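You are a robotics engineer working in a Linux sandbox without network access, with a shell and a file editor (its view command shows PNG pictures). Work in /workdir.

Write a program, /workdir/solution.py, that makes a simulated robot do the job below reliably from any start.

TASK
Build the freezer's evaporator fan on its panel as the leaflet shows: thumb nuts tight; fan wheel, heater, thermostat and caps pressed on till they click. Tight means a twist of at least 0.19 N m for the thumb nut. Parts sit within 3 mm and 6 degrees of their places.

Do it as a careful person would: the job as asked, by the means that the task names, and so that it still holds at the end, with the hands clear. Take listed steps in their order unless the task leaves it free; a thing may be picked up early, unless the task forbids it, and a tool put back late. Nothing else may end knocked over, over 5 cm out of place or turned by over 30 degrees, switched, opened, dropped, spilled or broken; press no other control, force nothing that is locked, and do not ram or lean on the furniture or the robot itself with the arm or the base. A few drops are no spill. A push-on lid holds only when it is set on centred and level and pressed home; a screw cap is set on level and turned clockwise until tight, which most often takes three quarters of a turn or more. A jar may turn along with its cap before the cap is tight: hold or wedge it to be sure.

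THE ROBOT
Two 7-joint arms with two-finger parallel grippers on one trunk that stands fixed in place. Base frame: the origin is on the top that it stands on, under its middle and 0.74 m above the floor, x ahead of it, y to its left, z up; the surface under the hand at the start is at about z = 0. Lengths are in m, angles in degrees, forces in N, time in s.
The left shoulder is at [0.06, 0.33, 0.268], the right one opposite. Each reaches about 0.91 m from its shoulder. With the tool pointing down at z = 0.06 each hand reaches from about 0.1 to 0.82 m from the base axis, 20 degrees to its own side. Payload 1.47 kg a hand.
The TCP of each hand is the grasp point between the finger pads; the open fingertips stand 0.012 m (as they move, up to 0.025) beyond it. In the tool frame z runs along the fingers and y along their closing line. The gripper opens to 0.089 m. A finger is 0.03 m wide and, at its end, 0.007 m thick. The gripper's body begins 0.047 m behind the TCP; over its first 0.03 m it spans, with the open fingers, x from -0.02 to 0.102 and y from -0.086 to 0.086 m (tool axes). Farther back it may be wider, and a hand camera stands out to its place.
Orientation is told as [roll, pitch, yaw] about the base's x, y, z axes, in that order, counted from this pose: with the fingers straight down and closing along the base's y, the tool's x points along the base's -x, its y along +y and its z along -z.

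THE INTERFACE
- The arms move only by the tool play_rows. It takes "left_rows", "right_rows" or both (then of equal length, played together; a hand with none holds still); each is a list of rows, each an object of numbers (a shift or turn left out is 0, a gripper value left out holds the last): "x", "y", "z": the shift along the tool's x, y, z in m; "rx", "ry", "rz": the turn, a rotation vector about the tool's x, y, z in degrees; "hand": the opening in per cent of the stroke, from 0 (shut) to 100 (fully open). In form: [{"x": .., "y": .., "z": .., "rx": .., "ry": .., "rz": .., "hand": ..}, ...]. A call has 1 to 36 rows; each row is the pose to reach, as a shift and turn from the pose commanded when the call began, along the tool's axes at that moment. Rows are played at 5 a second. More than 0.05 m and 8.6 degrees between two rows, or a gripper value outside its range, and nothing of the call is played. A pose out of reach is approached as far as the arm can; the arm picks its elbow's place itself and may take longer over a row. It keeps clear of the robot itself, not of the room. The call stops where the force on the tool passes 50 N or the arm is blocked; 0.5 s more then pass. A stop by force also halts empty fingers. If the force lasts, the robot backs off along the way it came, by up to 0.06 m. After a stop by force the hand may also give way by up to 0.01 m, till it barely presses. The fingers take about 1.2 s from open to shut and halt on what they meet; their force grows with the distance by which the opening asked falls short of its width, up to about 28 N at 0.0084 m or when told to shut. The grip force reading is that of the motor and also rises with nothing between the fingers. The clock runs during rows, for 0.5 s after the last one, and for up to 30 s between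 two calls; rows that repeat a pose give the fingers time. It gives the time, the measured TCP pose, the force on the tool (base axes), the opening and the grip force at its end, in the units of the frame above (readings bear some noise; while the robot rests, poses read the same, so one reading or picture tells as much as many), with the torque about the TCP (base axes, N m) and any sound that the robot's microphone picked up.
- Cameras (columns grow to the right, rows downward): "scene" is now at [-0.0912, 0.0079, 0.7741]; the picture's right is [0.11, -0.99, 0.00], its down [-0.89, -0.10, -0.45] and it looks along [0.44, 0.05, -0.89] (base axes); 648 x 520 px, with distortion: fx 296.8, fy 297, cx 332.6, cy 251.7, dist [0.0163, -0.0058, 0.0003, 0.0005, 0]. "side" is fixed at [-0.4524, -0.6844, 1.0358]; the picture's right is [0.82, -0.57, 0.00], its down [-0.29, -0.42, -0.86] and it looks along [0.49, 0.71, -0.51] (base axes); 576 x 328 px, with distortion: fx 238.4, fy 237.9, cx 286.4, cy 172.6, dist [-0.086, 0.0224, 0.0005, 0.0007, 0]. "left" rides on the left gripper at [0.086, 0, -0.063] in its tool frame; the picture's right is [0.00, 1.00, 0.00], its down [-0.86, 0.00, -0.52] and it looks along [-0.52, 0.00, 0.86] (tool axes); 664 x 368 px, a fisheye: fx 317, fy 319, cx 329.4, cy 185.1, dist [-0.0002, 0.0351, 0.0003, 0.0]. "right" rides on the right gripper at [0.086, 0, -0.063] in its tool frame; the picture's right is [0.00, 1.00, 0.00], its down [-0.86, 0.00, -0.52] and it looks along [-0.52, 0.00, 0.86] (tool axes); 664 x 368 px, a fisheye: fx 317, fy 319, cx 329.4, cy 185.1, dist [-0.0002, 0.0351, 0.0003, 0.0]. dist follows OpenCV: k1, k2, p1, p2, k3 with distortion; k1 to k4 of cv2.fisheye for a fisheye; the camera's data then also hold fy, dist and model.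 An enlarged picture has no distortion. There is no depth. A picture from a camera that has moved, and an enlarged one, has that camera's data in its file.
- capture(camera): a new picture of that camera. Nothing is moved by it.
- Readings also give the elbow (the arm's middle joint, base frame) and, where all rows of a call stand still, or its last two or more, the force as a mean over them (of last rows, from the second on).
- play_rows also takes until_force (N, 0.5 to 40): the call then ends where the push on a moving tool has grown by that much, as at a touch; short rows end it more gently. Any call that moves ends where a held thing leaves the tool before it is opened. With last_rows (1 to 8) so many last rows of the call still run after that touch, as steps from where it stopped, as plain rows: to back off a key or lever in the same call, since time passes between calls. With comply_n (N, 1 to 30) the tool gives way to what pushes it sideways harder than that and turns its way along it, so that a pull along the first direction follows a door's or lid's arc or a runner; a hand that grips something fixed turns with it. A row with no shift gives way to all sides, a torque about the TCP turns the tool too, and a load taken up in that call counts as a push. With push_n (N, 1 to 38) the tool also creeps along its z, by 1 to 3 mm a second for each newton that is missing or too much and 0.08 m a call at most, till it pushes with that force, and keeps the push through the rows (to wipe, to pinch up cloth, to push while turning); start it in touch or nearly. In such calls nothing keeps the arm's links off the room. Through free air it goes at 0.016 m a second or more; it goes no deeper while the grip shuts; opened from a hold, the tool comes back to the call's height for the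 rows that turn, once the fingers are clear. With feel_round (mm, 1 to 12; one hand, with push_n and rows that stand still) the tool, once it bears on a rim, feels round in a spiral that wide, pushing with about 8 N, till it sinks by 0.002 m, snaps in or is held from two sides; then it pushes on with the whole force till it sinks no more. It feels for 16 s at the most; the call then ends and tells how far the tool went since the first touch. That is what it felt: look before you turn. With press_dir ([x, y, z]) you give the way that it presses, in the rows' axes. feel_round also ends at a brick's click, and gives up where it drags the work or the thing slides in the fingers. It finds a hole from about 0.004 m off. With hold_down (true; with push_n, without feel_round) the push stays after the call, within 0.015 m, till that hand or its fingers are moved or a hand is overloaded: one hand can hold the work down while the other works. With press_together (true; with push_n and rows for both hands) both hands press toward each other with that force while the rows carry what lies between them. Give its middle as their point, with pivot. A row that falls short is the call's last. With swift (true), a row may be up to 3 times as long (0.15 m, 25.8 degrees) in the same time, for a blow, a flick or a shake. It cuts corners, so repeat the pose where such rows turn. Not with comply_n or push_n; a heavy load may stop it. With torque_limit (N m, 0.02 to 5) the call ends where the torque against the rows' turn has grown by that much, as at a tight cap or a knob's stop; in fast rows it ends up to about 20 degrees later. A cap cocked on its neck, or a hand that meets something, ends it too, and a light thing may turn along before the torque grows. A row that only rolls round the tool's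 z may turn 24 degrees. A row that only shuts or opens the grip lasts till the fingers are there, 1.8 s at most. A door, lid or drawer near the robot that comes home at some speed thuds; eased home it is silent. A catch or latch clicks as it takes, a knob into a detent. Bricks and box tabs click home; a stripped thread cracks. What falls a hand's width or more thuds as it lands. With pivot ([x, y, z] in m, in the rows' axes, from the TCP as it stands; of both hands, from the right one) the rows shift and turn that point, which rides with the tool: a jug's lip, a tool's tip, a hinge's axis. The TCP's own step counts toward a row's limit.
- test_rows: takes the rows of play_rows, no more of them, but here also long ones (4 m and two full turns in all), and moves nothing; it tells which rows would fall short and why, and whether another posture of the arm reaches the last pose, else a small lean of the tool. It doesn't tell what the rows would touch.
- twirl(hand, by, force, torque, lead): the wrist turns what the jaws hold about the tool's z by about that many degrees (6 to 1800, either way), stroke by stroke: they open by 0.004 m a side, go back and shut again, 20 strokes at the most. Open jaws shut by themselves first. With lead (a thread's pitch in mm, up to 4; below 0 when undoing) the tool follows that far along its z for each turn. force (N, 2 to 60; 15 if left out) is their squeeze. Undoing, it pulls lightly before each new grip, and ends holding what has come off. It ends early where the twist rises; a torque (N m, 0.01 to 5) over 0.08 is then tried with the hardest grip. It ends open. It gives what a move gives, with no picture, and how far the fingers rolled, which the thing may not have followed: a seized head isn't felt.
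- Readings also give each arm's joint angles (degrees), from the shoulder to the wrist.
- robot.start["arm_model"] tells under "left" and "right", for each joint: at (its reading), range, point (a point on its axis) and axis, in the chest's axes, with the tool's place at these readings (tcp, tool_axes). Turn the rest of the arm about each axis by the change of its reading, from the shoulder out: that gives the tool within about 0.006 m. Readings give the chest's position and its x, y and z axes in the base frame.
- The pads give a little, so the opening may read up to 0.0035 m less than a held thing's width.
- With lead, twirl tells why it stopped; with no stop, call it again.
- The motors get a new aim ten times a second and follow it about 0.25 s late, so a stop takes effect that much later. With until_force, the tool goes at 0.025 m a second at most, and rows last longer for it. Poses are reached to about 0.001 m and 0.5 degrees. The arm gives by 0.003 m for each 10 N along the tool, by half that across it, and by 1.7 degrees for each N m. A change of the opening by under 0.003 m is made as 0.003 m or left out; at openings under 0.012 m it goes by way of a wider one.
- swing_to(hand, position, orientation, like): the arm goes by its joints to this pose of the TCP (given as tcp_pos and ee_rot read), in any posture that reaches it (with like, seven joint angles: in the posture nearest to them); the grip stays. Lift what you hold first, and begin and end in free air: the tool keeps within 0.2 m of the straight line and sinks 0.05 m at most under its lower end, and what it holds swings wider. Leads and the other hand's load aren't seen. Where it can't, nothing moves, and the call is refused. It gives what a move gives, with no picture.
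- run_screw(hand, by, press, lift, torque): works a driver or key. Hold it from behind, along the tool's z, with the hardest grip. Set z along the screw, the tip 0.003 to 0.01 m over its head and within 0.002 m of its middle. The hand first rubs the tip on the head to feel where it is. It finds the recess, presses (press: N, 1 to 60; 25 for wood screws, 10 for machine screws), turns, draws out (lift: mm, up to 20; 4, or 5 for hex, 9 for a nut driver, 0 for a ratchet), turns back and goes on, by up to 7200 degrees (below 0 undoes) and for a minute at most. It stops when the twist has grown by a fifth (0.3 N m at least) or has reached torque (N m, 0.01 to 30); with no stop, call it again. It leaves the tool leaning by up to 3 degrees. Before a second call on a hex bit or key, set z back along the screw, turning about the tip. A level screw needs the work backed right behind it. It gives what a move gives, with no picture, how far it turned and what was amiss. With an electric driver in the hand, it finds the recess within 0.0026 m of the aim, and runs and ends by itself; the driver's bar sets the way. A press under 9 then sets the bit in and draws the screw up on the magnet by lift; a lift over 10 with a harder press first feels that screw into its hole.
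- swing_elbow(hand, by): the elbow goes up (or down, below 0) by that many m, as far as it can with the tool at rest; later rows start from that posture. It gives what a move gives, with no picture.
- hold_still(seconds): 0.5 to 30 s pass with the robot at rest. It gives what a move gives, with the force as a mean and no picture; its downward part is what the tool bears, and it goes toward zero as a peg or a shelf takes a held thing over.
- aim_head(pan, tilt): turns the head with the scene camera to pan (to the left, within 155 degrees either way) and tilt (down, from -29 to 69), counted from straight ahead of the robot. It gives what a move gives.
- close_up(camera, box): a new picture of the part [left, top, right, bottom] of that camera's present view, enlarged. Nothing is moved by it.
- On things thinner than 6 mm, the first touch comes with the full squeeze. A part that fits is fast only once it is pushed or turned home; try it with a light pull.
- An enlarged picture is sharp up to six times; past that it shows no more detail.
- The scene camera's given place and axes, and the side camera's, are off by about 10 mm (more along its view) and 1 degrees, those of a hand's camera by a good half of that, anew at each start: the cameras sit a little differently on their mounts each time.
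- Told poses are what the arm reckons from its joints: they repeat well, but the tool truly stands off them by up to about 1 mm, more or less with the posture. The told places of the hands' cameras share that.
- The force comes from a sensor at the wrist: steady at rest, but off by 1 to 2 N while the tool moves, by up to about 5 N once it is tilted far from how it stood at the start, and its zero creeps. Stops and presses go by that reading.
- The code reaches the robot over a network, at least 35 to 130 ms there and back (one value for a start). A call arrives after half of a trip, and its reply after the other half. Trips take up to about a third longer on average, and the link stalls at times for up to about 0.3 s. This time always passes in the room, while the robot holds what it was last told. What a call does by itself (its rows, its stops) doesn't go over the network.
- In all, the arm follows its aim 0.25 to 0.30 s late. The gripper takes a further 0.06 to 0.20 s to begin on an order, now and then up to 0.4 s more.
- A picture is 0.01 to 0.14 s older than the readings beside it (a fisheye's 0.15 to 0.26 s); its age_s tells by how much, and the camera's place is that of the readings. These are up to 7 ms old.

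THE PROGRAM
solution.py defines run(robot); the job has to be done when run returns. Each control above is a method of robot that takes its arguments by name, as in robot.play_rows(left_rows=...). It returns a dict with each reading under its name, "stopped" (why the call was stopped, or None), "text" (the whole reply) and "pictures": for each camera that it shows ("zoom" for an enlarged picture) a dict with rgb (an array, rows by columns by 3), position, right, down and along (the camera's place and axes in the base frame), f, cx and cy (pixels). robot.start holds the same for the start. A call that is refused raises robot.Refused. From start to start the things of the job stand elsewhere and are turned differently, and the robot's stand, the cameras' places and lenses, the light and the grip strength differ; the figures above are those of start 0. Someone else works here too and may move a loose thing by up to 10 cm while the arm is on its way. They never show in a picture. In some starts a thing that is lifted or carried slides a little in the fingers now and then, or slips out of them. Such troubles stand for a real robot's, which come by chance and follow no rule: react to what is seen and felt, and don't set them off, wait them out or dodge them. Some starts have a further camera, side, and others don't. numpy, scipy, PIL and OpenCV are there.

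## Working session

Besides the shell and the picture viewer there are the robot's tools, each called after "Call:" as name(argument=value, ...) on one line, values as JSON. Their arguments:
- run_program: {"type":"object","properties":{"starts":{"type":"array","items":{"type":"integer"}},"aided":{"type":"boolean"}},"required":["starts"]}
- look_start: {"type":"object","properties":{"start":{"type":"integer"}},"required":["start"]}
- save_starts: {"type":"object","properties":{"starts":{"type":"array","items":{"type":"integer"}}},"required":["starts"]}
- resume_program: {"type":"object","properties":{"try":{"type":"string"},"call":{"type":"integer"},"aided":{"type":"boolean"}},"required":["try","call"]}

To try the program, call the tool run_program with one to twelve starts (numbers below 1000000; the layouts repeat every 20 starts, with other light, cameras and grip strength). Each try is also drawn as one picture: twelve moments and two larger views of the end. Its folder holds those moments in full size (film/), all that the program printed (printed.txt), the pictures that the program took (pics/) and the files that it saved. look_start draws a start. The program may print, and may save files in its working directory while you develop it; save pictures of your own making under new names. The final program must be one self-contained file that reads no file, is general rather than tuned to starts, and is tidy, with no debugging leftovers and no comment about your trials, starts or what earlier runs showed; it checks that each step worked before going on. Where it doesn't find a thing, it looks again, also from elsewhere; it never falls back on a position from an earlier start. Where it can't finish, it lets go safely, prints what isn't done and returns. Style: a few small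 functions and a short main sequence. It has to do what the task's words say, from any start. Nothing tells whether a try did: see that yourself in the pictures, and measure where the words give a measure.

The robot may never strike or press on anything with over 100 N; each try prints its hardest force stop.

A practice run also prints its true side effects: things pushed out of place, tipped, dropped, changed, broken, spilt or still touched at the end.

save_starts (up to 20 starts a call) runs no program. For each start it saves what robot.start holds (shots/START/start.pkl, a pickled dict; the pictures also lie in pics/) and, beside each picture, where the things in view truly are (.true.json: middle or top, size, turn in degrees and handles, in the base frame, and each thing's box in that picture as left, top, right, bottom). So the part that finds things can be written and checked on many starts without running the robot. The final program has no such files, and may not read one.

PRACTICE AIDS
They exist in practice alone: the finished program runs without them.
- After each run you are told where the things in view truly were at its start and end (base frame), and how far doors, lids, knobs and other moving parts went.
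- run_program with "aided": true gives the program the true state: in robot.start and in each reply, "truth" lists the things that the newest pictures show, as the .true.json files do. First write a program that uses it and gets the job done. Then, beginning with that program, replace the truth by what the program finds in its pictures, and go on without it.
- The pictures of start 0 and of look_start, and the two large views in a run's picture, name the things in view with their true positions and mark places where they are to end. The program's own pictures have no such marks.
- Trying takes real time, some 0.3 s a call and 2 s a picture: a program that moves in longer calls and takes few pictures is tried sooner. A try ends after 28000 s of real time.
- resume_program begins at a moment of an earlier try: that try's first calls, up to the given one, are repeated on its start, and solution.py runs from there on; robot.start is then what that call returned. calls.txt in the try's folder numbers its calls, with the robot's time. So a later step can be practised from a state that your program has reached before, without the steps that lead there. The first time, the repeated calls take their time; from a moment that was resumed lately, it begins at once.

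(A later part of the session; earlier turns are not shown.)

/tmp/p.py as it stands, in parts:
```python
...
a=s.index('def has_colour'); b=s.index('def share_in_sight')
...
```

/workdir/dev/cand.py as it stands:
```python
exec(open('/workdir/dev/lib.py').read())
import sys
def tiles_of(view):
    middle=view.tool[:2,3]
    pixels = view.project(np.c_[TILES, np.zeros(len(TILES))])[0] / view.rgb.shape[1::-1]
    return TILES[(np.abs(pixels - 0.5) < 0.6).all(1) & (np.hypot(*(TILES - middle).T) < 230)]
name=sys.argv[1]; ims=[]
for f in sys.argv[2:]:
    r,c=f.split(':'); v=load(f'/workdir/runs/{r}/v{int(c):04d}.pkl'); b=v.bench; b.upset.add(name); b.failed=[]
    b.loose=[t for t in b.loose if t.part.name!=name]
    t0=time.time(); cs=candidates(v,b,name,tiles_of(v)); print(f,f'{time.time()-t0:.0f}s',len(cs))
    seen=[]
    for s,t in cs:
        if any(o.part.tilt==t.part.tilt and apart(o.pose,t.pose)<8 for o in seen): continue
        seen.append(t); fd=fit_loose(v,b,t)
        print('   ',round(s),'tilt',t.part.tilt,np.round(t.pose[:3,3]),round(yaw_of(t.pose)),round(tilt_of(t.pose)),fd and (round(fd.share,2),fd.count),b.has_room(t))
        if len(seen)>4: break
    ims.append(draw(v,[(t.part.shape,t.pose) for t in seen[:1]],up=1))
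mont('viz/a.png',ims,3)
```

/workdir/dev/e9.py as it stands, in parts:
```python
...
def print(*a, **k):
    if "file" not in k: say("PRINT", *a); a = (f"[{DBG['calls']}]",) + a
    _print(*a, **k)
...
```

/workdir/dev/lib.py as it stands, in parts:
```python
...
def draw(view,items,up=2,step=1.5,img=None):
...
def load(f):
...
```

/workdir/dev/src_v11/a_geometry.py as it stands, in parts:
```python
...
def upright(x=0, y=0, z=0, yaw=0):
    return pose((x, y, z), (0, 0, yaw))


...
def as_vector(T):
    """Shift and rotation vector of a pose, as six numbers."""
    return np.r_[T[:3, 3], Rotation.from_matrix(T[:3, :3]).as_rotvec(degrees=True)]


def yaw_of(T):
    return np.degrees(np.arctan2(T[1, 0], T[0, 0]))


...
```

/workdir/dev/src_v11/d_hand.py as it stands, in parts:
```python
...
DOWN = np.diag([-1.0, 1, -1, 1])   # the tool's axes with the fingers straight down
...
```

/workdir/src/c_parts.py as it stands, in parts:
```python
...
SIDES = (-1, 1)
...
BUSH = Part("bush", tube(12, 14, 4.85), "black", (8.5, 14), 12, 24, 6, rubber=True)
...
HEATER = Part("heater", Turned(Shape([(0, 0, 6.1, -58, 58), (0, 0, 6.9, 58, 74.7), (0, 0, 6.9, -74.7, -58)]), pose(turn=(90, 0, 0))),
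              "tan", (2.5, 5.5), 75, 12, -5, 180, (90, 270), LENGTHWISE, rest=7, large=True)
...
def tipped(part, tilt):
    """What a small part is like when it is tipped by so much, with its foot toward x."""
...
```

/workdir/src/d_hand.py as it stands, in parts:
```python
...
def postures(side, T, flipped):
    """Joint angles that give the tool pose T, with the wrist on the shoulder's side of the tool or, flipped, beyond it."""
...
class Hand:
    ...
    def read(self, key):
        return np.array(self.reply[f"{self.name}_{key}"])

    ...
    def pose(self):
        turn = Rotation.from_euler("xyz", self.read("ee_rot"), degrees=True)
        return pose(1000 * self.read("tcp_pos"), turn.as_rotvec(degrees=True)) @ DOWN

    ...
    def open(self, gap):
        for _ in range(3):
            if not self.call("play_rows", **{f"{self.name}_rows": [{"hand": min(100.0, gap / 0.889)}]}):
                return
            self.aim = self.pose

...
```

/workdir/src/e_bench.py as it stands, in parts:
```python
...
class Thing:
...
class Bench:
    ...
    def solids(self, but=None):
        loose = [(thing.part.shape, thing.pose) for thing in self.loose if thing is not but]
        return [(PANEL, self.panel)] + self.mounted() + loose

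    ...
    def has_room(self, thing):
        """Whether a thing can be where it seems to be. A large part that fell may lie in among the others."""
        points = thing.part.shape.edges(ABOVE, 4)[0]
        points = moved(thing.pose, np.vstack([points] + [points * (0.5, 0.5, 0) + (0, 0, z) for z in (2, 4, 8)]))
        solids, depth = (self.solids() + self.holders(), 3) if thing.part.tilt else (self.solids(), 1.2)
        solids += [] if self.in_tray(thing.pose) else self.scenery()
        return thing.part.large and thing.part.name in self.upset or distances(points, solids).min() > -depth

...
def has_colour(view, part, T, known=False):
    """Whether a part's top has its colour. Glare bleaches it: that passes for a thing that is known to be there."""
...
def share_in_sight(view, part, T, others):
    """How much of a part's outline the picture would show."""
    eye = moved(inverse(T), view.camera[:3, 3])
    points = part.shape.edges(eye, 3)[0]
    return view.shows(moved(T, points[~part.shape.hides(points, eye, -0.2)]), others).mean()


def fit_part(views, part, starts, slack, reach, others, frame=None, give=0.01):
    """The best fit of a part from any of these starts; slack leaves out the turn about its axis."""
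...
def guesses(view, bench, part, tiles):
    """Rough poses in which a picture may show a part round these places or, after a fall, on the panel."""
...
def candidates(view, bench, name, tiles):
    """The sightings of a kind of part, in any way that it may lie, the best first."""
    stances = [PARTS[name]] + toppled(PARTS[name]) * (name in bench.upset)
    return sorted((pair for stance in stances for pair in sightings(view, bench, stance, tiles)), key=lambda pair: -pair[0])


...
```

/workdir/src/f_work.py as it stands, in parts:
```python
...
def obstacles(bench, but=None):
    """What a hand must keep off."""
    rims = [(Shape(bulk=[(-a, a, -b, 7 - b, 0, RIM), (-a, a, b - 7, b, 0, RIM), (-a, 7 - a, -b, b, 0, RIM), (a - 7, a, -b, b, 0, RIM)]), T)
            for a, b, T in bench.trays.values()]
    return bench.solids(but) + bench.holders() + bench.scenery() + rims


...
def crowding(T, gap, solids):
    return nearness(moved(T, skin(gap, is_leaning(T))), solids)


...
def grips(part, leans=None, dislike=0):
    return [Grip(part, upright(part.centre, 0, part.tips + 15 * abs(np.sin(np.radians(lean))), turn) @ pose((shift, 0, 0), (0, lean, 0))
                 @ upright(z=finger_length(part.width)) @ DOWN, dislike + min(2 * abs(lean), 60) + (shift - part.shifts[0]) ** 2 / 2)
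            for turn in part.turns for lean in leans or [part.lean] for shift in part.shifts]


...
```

```bash
cd /workdir && cat > /tmp/t3.py <<'E'
exec(open('/workdir/dev/lib.py').read())
v=load('/workdir/runs/049_start20/v0458.pkl'); b=v.bench; b.loose=[t for t in b.loose if t.part is not HEATER]
s,th=candidates(v,b,'heater',[np.array([144.,4])])[0]
print(as_vector(th.pose))
sol=obstacles(b,th)
for g in grips(HEATER):
    T=th.pose@g.pose
    print(round(g.dislike),np.round(T[:3,3]),round(yaw_of(T@DOWN)),round(crowding(T,21,sol)),[(round(crowding(T,21,[s])),np.round(s[1][:3,3])) for s in sol if crowding(T,21,[s])>20],[len(postures(s,T,f)) for s in SIDES for f in (0,1)])
E
python3 /tmp/t3.py; python3 dev/cand.py bush 049_start23:128 049_start23:206 049_start23:214 049_start23:194 049_start24:188 049_start24:213
```

```text
[145.23   4.85  18.21  -0.    -0.   124.75]
0 [145.   5.  38.] -145 2872 [(584, array([316.,  18.,   0.])), (2279, array([142.,  28.,  13.]))] [2, 0, 1, 0]
12 [149.   8.  38.] -145 2841 [(558, array([316.,  18.,   0.])), (2274, array([142.,  28.,  13.]))] [1, 0, 1, 0]
12 [141.   2.  38.] -145 2853 [(566, array([316.,  18.,   0.])), (2279, array([142.,  28.,  13.]))] [1, 0, 1, 0]
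50 [153.  11.  38.] -145 2844 [(566, array([316.,  18.,   0.])), (2274, array([142.,  28.,  13.]))] [1, 0, 1, 0]
50 [137.  -1.  38.] -145 2537 [(519, array([316.,  18.,   0.])), (2008, array([142.,  28.,  13.]))] [1, 0, 1, 0]
242 [163.  17.  38.] -145 2861 [(581, array([316.,  18.,   0.])), (2278, array([142.,  28.,  13.]))] [1, 0, 1, 0]
242 [127.  -8.  38.] -145 138 [(29, array([316.,  18.,   0.])), (103, array([0., 0., 0.]))] [1, 0, 1, 0]
578 [173.  24.  38.] -145 1329 [(514, array([316.,  18.,   0.])), (814, array([142.,  28.,  13.]))] [1, 0, 1, 0]
578 [117. -15.  38.] -145 2022 [(2009, array([0., 0., 0.]))] [1, 0, 1, 0]
0 [145.   5.  38.] 35 4873 [(584, array([316.,  18.,   0.])), (2279, array([142.,  28.,  13.])), (2009, array([0., 0., 0.]))] [2, 0, 1, 0]
12 [141.   2.  38.] 35 4854 [(566, array([316.,  18.,   0.])), (2279, array([142.,  28.,  13.])), (2009, array([0., 0., 0.]))] [1, 0, 1, 0]
12 [149.   8.  38.] 35 4842 [(558, array([316.,  18.,   0.])), (2274, array([142.,  28.,  13.])), (2009, array([0., 0., 0.]))] [1, 0, 1, 0]
50 [137.  -1.  38.] 35 4538 [(519, array([316.,  18.,   0.])), (2008, array([142.,  28.,  13.])), (2009, array([0., 0., 0.]))] [1, 0, 1, 0]
50 [153.  11.  38.] 35 4850 [(566, array([316.,  18.,   0.])), (2274, array([142.,  28.,  13.])), (2009, array([0., 0., 0.]))] [1, 0, 1, 0]
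242 [127.  -8.  38.] 35 2044 [(29, array([316.,  18.,   0.])), (2009, array([0., 0., 0.]))] [1, 0, 1, 0]
242 [163.  17.  38.] 35 4869 [(581, array([316.,  18.,   0.])), (2278, array([142.,  28.,  13.])), (2009, array([0., 0., 0.]))] [1, 0, 1, 0]
578 [117. -15.  38.] 35 2022 [(2009, array([0., 0., 0.]))] [1, 0, 1, 0]
578 [173.  24.  38.] 35 1411 [(514, array([316.,  18.,   0.])), (814, array([142.,  28.,  13.])), (82, array([0., 0., 0.]))] [1, 0, 1, 0]
049_start23:128 4s 1
    16 tilt 90 [224.   6.  11.] 148 0 (1.0, 37) True
049_start23:206 5s 12
    26 tilt 90 [ 333. -216.    4.] 148 0 (0.74, 58) True
    21 tilt 90 [ 328. -224.    4.] 162 0 (0.74, 58) True
    19 tilt 90 [ 325. -238.    4.] 1 0 (0.57, 58) True
    19 tilt 90 [ 357. -212.    4.] 121 0 (0.66, 58) True
    18 tilt 90 [ 238. -234.    4.] 49 0 (0.64, 53) True
049_start23:214 4s 14
    24 tilt 60 [ 366. -283.    4.] 89 0 (0.74, 54) True
    23 tilt 60 [ 418. -228.    4.] -173 0 (0.72, 54) True
    21 tilt 60 [ 415. -216.    4.] -159 0 (0.64, 56) True
    21 tilt 60 [ 339. -222.    4.] 154 0 (0.67, 58) True
    20 tilt 60 [ 405. -235.    4.] 177 0 (0.7, 56) True
049_start23:194 5s 1
    13 tilt 90 [212.  12.  11.] 108 0 (1.0, 32) True
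049_start24:188 5s 0
049_start24:213 3s 0
```

```bash
cd /workdir && cat > /tmp/t4.py <<'E'
exec(open('/workdir/dev/lib.py').read())
v=load('/workdir/runs/049_start23/v0128.pkl'); b=v.bench; b.upset.add('bush'); b.failed=[]
part=tipped(BUSH,90)
for T in guesses(v,b,part,[np.array([299.,162])])[:12]:
    th=Thing(part,T); f=fit_part([v],part,[T],(3,3,1.5,.1,.1),3,b.solids())
    print(np.round(T[:3,3]),round(yaw_of(T)),b.has_room(th),round(f.share,2),f.count,np.round(f.pose[:3,3]),has_colour(v,part,f.pose),round(share_in_sight(v,part,f.pose,b.solids()),2))
ph=candidates(v,b,'bush',[np.array([224.,6])])[0][1]
im=draw(v,[(part.shape,ph.pose),(part.shape,fit_part([v],part,[upright(299,162,11.4,a) for a in range(0,180,20)],(3,3,1.5,.1,.1),3,b.solids()).pose)],up=2)
cv2.imwrite('viz/a.png',im)
E
python3 /tmp/t4.py
```

```text
[299. 162.  11.] 41 True 0.53 59 [301. 162.  12.] True 1.0
[299. 162.  11.] 131 True 0.27 60 [300. 162.  11.] True 1.0
[296. 180.   0.] 110 True 0.23 43 [296. 181.  -0.] False 0.75
[296. 180.   0.] -160 True 0.04 54 [296. 180.  -0.] True 0.93
[330. 121.  11.] 110 True 0.12 51 [333. 121.  11.] True 0.89
[330. 121.  11.] -160 False 0.18 39 [328. 123.  11.] False 0.85
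[309. 183.   0.] 96 True 0.47 40 [308. 183.   0.] True 0.71
[309. 183.   0.] -174 True 0.04 45 [309. 183.  -0.] True 0.75
[319. 183.   0.] 96 True 0.57 35 [319. 183.   0.] True 0.61
[319. 183.   0.] -174 True 0.0 41 [319. 183.   0.] True 0.69
[331. 185.   0.] 96 True 0.7 30 [329. 184.  -0.] True 0.53
[331. 185.   0.] -174 True 0.03 35 [331. 185.   0.] True 0.59Traceback (most recent call last):
  File "/tmp/t4.py", line 7, in <module>
    ph=candidates(v,b,'bush',[np.array([224.,6])])[0][1]
       ~~~~~~~~~~~~~~~~~~~~~~~~~~~~~~~~~~~~~~~~~~~^^^
IndexError: list index out of range
```

View /workdir/viz/a.png

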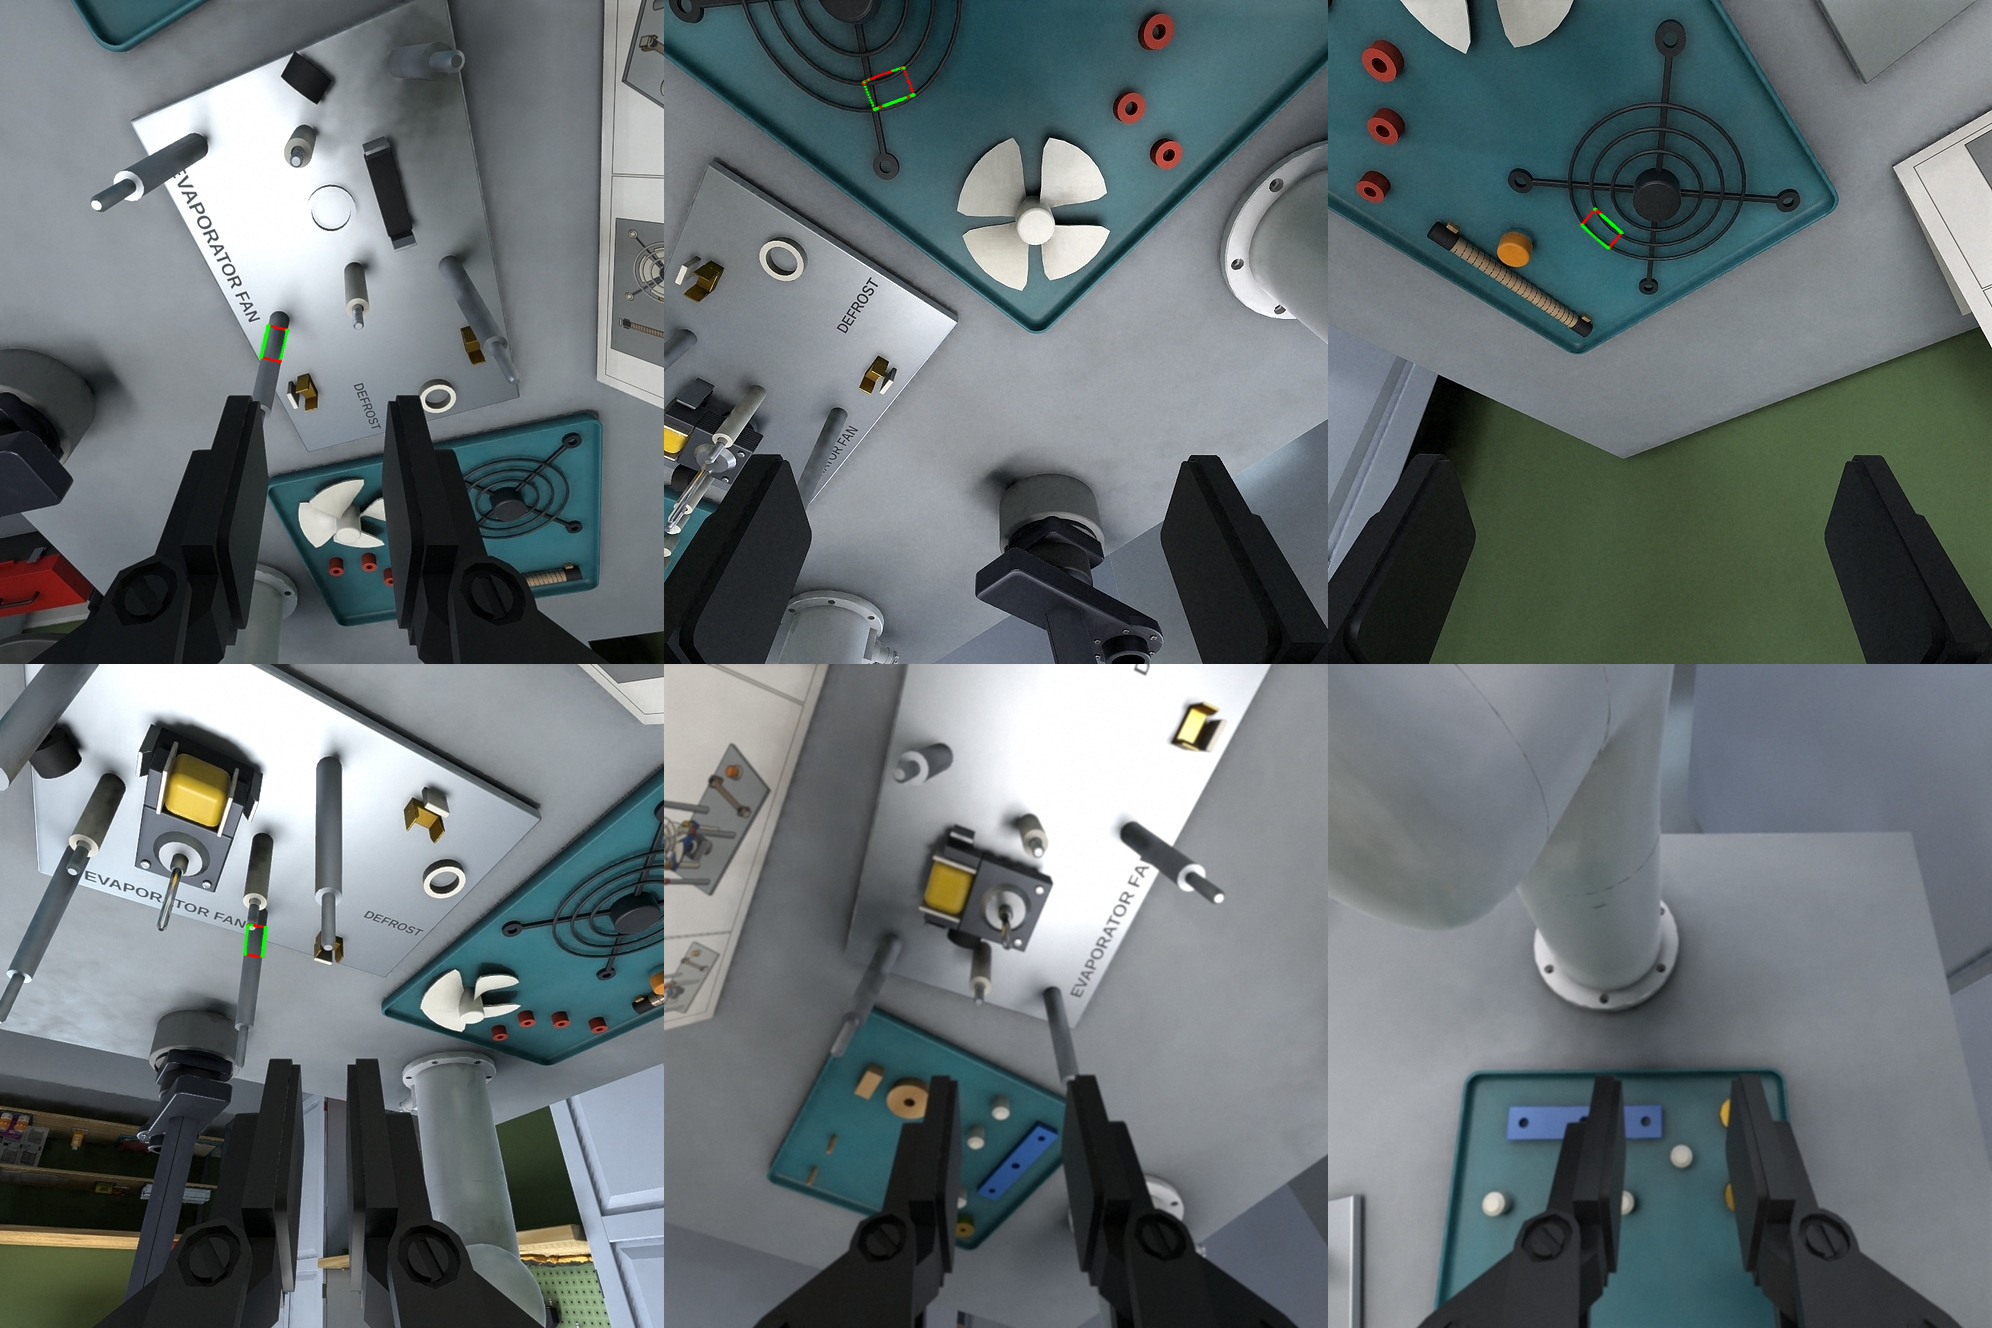

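```bash
cd /workdir; ls; ls dev src; wc -l src/*.py; ls runs | tail -15
```

```text
dev
log.txt
pics
runs
shots
solution.py
src
start0
viz
dev:
Ts.pkl
base.py
cand.py
cover.py
debug.py
e1.py
e10.py
e11.py
e2.py
e3.py
e4.py
e5.py
e6.py
e7.py
e8.py
e9.py
ed.py
final_v8.py
fitmotor.py
fitpanel.py
fitpanel2.py
fitparts.py
fitparts2.py
h0.py
kin.py
kin_.py
lg.sh
lib.py
mk.sh
mont.py
motor.pkl
plan.py
raw.py
reach.py
res.py
slips.py
sq2.py
squash.py
src_v1
src_v10
src_v11
src_v2
src_v3
src_v4
src_v5
src_v6
src_v7
src_v7b
src_v8
src_v9
stats.py
sw.py
th.pkl
th2.pkl
th3.pkl
tri.py

src:
a_geometry.py
b_vision.py
c_parts.py
d_hand.py
e_bench.py
f_work.py
g_main.py
   73 src/a_geometry.py
  252 src/b_vision.py
  155 src/c_parts.py
  235 src/d_hand.py
  286 src/e_bench.py
  463 src/f_work.py
  100 src/g_main.py
 1564 total
044_start15
044_start16
044_start17
045_start11
046_start12
047_start14
048_start17
049_start18
049_start19
049_start20
049_start21
049_start22
049_start23
049_start24
049_start25
```

```bash
cd /workdir; cat src/a_geometry.py src/b_vision.py
```

```text
"""Builds the evaporator fan on its panel, step by step as the leaflet shows.

All lengths in this file are in mm and all angles in degrees; poses are 4x4 matrices.
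Things are found by fitting the edges of simple solid models to the hand cameras' pictures.
"""
import time
from collections import namedtuple
from dataclasses import dataclass, replace
from functools import lru_cache

import cv2
import numpy as np
from scipy.optimize import least_squares
from scipy.spatial.transform import Rotation


class Trouble(Exception):
    """The job can't go on."""


class Setback(Trouble):
    """This go at a step has failed."""


# ---------------------------------------------------------------- poses

def pose(at=(0, 0, 0), turn=(0, 0, 0)):
    """The pose with this place and this rotation vector."""
    T = np.eye(4)
    T[:3, :3] = Rotation.from_rotvec(np.array(turn, float), degrees=True).as_matrix()
    T[:3, 3] = at
    return T


def upright(x=0, y=0, z=0, yaw=0):
    return pose((x, y, z), (0, 0, yaw))


def inverse(T):
    return np.linalg.inv(T)


def moved(T, points):
    return np.asarray(points, float) @ T[:3, :3].T + T[:3, 3]


def raised(T, by):
    return pose((0, 0, by)) @ T


def as_vector(T):
    """Shift and rotation vector of a pose, as six numbers."""
    return np.r_[T[:3, 3], Rotation.from_matrix(T[:3, :3]).as_rotvec(degrees=True)]


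def yaw_of(T):
    return np.degrees(np.arctan2(T[1, 0], T[0, 0]))


def tilt_of(T):
    return np.degrees(np.arccos(np.clip(T[2, 2], -1, 1)))


def wrapped(angle, period=360):
    return (angle + period / 2) % period - period / 2


def apart(A, B):
    return np.linalg.norm(A[:3, 3] - B[:3, 3])


def unit(v):
    return v / np.maximum(np.linalg.norm(v, axis=-1, keepdims=True), 1e-9)


# ---------------------------------------------------------------- solid models

class Shape:
    """Upright cylinders (x, y, r, z0, z1; with a top radius after them, cones) and boxes
    (x0, x1, y0, y1, z0, z1), with further edges that are circles (x, y, r, z), lines (from, to), wire hoops
    (r, z, wire radius) or rods (from, to, wire radius). Bulk is cylinders and boxes that only hide and obstruct."""

    def __init__(self, cylinders=(), boxes=(), circles=(), lines=(), hoops=(), rods=(), bulk=()):
        self.cones = [(*c, c[2])[:6] for c in cylinders]
        self.cylinders = [(x, y, min(r0, r1), z0, z1) for x, y, r0, z0, z1, r1 in self.cones]
        self.cylinders += [b for b in bulk if len(b) == 5]
        self.boxes = list(boxes) + [b for b in bulk if len(b) == 6]
        self.extents = np.reshape(self.boxes + [(x - r, x + r, y - r, y + r, z0, z1) for x, y, r, z0, z1 in self.cylinders], (-1, 3, 2))
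        self.circles, self.hoops, self.rods = list(circles), list(hoops), list(rods)
        for x, y, r0, z0, z1, r1 in self.cones:
            self.circles += [(x, y, r0, z0), (x, y, r1, z1)]
        self.lines = list(lines)
        for x0, x1, y0, y1, z0, z1 in boxes:
            ring = [(x0, y0), (x1, y0), (x1, y1), (x0, y1)]
            for a, b in zip(ring, ring[1:] + ring[:1]):
                self.lines += [((*a, z0), (*b, z0)), ((*a, z1), (*b, z1)), ((*a, z0), (*a, z1))]

    def edges(self, eye, step):
        """Points along the edges and outlines seen from eye, with the edges' directions."""
        lines, points, directions = list(self.lines), [], []
        for x, y, r0, z0, z1, r1 in self.cones:
            grazing = (r0 + (r1 - r0) * (eye[2] - z0) / (z1 - z0)) / max(np.hypot(eye[0] - x, eye[1] - y), 0.01)
            for side in (-1, 1) if abs(grazing) < 1 else ():
                a = np.arctan2(eye[1] - y, eye[0] - x) + side * np.arccos(grazing)
                lines.append([(x + r * np.cos(a), y + r * np.sin(a), z) for r, z in ((r0, z0), (r1, z1))])
        for a, b, wire in self.rods:
            across = wire * unit(np.cross(np.subtract(b, a), eye - a))
            lines += [(a + across, b + across), (a - across, b - across)]
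        for a, b in np.array(lines, float).reshape(-1, 2, 3):
            n = int(np.linalg.norm(b - a) / step + 0.37) + 1
            points.append(a + np.outer((np.arange(n) + 0.5) / n, b - a))
            directions.append(np.tile(unit(b - a), (n, 1)))
        wires = [(0, 0, r, z, side * wire) for r, z, wire in self.hoops for side in (-1, 1)]
        for x, y, r, z, wire in [(*circle, 0) for circle in self.circles] + wires:
            a = np.linspace(0, 2 * np.pi, int(6.3 * r / step) + 6, endpoint=False)
            ring = np.c_[x + r * np.cos(a), y + r * np.sin(a), np.full_like(a, z)]
            directions.append(np.c_[-np.sin(a), np.cos(a), np.zeros_like(a)])
            points.append(ring + wire * unit(np.cross(directions[-1], eye - ring)) if wire else ring)
        return np.vstack(points), np.vstack(directions)

    def hides(self, points, eye, grow):
        """Which points lie behind a solid, grown by so much all round."""
        ray = eye - points
        ray[np.abs(ray) < 1e-6] = 1e-6
        hidden = np.zeros(len(points), bool)
        for box in self.boxes:
            low, high = np.array(box[::2]) - grow, np.array(box[1::2]) + grow
            t0, t1 = (low - points) / ray, (high - points) / ray
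            hidden |= np.minimum(np.maximum(t0, t1).min(1), 1) > np.maximum(np.minimum(t0, t1).max(1), 0)
        flat = (ray[:, :2] ** 2).sum(1)
        for x, y, r, z0, z1 in self.cylinders:
            offset = points[:, :2] - (x, y)
            mid = -(offset * ray[:, :2]).sum(1) / flat
            half = np.sqrt(np.maximum(mid ** 2 - ((offset ** 2).sum(1) - (r + grow) ** 2) / flat, 0))
            t0, t1 = (z0 - grow - points[:, 2]) / ray[:, 2], (z1 + grow - points[:, 2]) / ray[:, 2]
            enter = np.maximum(np.maximum(mid - half, np.minimum(t0, t1)), 0)
            hidden |= np.minimum(np.minimum(mid + half, np.maximum(t0, t1)), 1) > enter
        return hidden

    def distances(self, points):
        """How near the points come to each of its solids (below 0: inside it), unless they all keep well away."""
        for axis, (low, high) in enumerate(zip(self.extents.min((0, 2)), self.extents.max((0, 2)))):
            points = points[(low - 15 < points[:, axis]) & (points[:, axis] < high + 15)]
        if not len(points):
            return [15]
        gaps = [np.maximum(np.array(b[::2]) - points, points - np.array(b[1::2])) for b in self.boxes]
        gaps += [np.c_[np.hypot(points[:, 0] - x, points[:, 1] - y) - r,
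                       np.maximum(z0 - points[:, 2], points[:, 2] - z1)] for x, y, r, z0, z1 in self.cylinders]
        gaps += [np.c_[np.hypot(np.hypot(points[:, 0], points[:, 1]) - r, points[:, 2] - z) - wire] for r, z, wire in self.hoops]
        for a, b, wire in self.rods:
            along, offset = np.subtract(b, a), points - a
            offset -= np.outer(np.clip(offset @ along / (along @ along), 0, 1), along)
            gaps.append(np.c_[np.linalg.norm(offset, axis=1) - wire])
        return np.array([(np.linalg.norm(np.maximum(gap, 0), axis=1) + np.minimum(gap.max(1), 0)).min() for gap in gaps])


class Turned:
    """A shape as it is when put in the pose T."""

    def __init__(self, shape, T):
        self.shape, self.T, self.back = shape, T, inverse(T)

    def edges(self, eye, step):
        points, directions = self.shape.edges(moved(self.back, eye), step)
        return moved(self.T, points), directions @ self.T[:3, :3].T

    def hides(self, points, eye, grow):
        return self.shape.hides(moved(self.back, points), moved(self.back, eye), grow)

    def distances(self, points):
        return self.shape.distances(moved(self.back, points))


def distances(points, solids):
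    """How near the points come to each solid of these (shape, pose) pairs."""
    return np.concatenate([shape.distances(moved(inverse(place), points)) for shape, place in solids])


# ---------------------------------------------------------------- pictures

Fit = namedtuple("Fit", "pose share count")


def merit(found):
    """Edge points that were found speak for a fit, those that weren't against it."""
    return found.count * (found.share - 0.3)


class View:
    """An undistorted picture, the camera's pose, and the (shape, pose) pairs that block its sight."""

    def __init__(self, picture, camera, blockers=()):
        self.rgb = picture["rgb"].astype(np.float32)
        self.lens = np.array([[picture["f"], 0, picture["cx"]], [0, picture["f"], picture["cy"]], [0, 0, 1]])
        self.camera, self.blockers, self.maps = camera, list(blockers), {}
        smooth = cv2.GaussianBlur(16 * np.sqrt(self.rgb + 8), (0, 0), 1.1)
        self.slopes = [cv2.Sobel(smooth, -1, dx, 1 - dx, scale=1 / 8) for dx in (1, 0)]
        self.grain = max(0.25, float(np.median(np.linalg.norm(self.slopes[0], axis=2))))

    def project(self, points):
        seen = moved(inverse(self.camera), points) @ self.lens.T
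        return seen[:, :2] / np.maximum(seen[:, 2:], 1), seen[:, 2]

    def on_level(self, pixels, z):
        """The points at this height that these pixels show."""
        rays = np.c_[pixels, np.ones(len(pixels))] @ (self.camera[:3, :3] @ inverse(self.lens)).T
        return self.camera[:3, 3] + rays * (z - self.camera[2, 3]) / np.minimum(rays[:, 2:], -0.01)

    def shows(self, points, others=(), grow=0.6):
        pixels, depth = self.project(points)
        shown = (depth > 20) & (pixels > 4).all(1) & (pixels < np.array(self.rgb.shape[1::-1]) - 5).all(1)
        for shape, T in [*self.blockers, *others]:
            if shown.any():
                back = inverse(T)
                shown[shown] = ~shape.hides(moved(back, points[shown]), moved(back, self.camera[:3, 3]), grow)
        return shown

    def edges(self, shape, T, step, others=()):
        """The shape's visible edge points: base frame places, pixels, and normals in the picture."""
        eye = moved(inverse(T), self.camera[:3, 3])
        points, directions = shape.edges(eye, step)
        open_ = ~shape.hides(points, eye, -0.2)
        points, directions = moved(T, points[open_]), directions[open_] @ T[:3, :3].T
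        shown = self.shows(points, others)
        points, directions = points[shown], directions[shown]
        pixels = self.project(points)[0]
        along = unit(self.project(points + 0.1 * directions)[0] - pixels)
        return points, pixels, np.c_[-along[:, 1], along[:, 0]]

    def nearest_edges(self, pixels, normals, reach):
        """For each pixel: how far along its normal the likeliest edge lies, and how strong it is."""
        steps = np.arange(-np.ceil(reach) - 1, np.ceil(reach) + 2)
        along = np.c_[normals[:, 1], -normals[:, 0]]
        spots = pixels[:, None] + steps[None, :, None] * normals[:, None]
        sx, sy = (sum(sample(s, spots + k * along[:, None]) for k in (-1.5, 0, 1.5)) / 3 for s in self.slopes)
        nx, ny = normals[:, 0, None, None], normals[:, 1, None, None]
        across = np.linalg.norm(sx * nx + sy * ny, axis=2)
        strength = (across - 1.5 * np.linalg.norm(sx * ny - sy * nx, axis=2))[:, 1:-1] / self.grain
        peak = (across[:, 1:-1] >= across[:, :-2]) & (across[:, 1:-1] > across[:, 2:]) & (strength > 2)
        worth = peak * np.log1p(np.maximum(strength, 0)) * np.exp(-0.7 * (steps[1:-1] / reach) ** 2)
        rows, best = np.arange(len(pixels)), worth.argmax(1)
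        a, b, c = (across[rows, best + k] for k in range(3))
        offset = steps[best + 1] + np.clip(0.5 * (a - c) / np.minimum(a - 2 * b + c, -1e-6), -0.5, 0.5)
        return offset, strength[rows, best] * peak[rows, best]

    def edge_maps(self, width):
        """For each of twelve directions, a picture of where such edges are, spread by width pixels."""
        if width not in self.maps:
            self.maps[width] = []
            for a in np.arange(12) * np.pi / 12:
                c, s = float(np.cos(a)), float(np.sin(a))
                across = np.linalg.norm(self.slopes[0] * c + self.slopes[1] * s, axis=2)
                along = np.linalg.norm(self.slopes[1] * c - self.slopes[0] * s, axis=2)
                edge = np.clip(((across - 2 * along) / self.grain - 1.5) / 5, 0, 1)
                self.maps[width].append(cv2.blur(cv2.dilate(edge, np.ones((width, width), np.uint8)), (width, width)))
        return self.maps[width]

    def colour(self, points):
        return np.median(sample(self.rgb, self.project(points)[0][None])[0], axis=0)


def sample(image, pixels):
    return cv2.remap(image, pixels.astype(np.float32), None, cv2.INTER_LINEAR)


def fit(views, shape, start, slack, reach=3.0, others=(), frame=None, give=0.01):
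    """Moves a shape from the pose start till its edges lie on those of the pictures.

    slack is how far it may well shift along and turn about the axes of frame (six numbers), give by how
    many per cent it may be squashed along that frame's y, and reach how far edges are looked for at first.
    share tells how much of the outline was found."""
    frame = pose(start[:3, 3]) if frame is None else frame
    change, prior = np.zeros(7), np.diag(1 / np.square([*slack, give]))
    for narrowing in (1, 1, 0.7, 0.5, 0.35, 0.25, 0.15, 0.1, 0, 0):
        T = frame @ pose(change[:3], change[3:6]) @ np.diag([1, 1 + change[6] / 100, 1, 1]) @ inverse(frame) @ start
        slopes, errors, weights, hits = [], [], [], []
        for view in views:
            scale = view.lens[0, 0] / apart(view.camera, T)
            points, pixels, normals = view.edges(shape, T, 6 / scale, others)
            if len(points) < 4:
                continue
            span = max(2.5, reach * scale * narrowing)
            offset, strength = view.nearest_edges(pixels, normals, span)
            shifts = [((view.project(points + 0.01 * axis)[0] - pixels) * normals).sum(1) / 0.01 for axis in frame[:3, :3].T]
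            pull, local = np.array(shifts).T, moved(inverse(frame), points)
            slopes.append(np.c_[pull, np.radians(np.cross(local, pull)), pull[:, 1] * local[:, 1] / 100])
            errors.append(offset)
            weights.append(np.minimum(strength / 8, 1) / (1 + (offset / (0.35 * span)) ** 2) / (0.6 * span) ** 2)
            hits.append((strength > 0) & (np.abs(offset) < max(1.3, 0.3 * scale)))
        if not slopes:
            return Fit(start, 0.0, 0)
        J, e, w, hit = np.vstack(slopes), np.concatenate(errors), np.concatenate(weights), np.concatenate(hits)
        change += np.linalg.solve(J.T @ (J * w[:, None]) + prior, J.T @ (w * e) - prior @ change)
        change[6] = np.clip(change[6], -40, 5)
    return Fit(frame @ pose(change[:3], change[3:6]) @ inverse(frame) @ start, float(hit.mean()), len(hit))


def search(view, shape, stance, middle, radius, yaws, cell, others=(), most=4):
    """Slides a shape, held in the pose stance, over the table; returns the best (score, pose) pairs."""
    scale = view.lens[0, 0] / apart(view.camera, upright(*middle) @ stance)
    maps = view.edge_maps(2 * int(max(1, 0.7 * cell * scale)) + 1)
    n = int(radius / cell) + 1
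    camera = view.lens @ inverse(view.camera)[:3]
    best, best_yaw = np.zeros((2, 2 * n + 1, 2 * n + 1), np.float32)
    for yaw in yaws:
        T = upright(*middle, 0, yaw) @ stance
        eye = moved(inverse(T), view.camera[:3, 3])
        points, directions = shape.edges(eye, max(2, cell))
        keep = np.flatnonzero(~shape.hides(points, eye, -0.2))
        for other, place in others:
            keep = keep[~other.hides(moved(inverse(place), points[keep]), moved(inverse(place), eye), 0)]
        keep = keep[np.linspace(0, len(keep) - 1, min(len(keep), 120)).astype(int)]
        points = moved(T, points[keep])
        along = view.project(points + 0.1 * directions[keep] @ T[:3, :3].T)[0] - view.project(points)[0]
        bins = np.round(np.arctan2(along[:, 0], -along[:, 1]) / np.pi * 12).astype(int) % 12
        score, warp = np.zeros_like(best), np.c_[camera[:, :2] * cell, np.zeros(3)]
        for warp[:, 2], b in zip((points - (n * cell, n * cell, 0)) @ camera[:, :3].T + camera[:, 3], bins):
            score += cv2.warpPerspective(maps[b], warp, score.shape, flags=cv2.WARP_INVERSE_MAP)
        score /= len(points)
        best_yaw[score > best] = yaw
        best = np.maximum(best, score)
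    rows, cols = np.nonzero((best >= cv2.dilate(best, np.ones((7, 7), np.uint8))) & (best > 0.2))
    order = np.argsort(-best[rows, cols])[:most]
    return [(best[r, c], upright(middle[0] + (c - n) * cell, middle[1] + (r - n) * cell, 0, best_yaw[r, c]) @ stance)
            for r, c in zip(rows[order], cols[order])]
```

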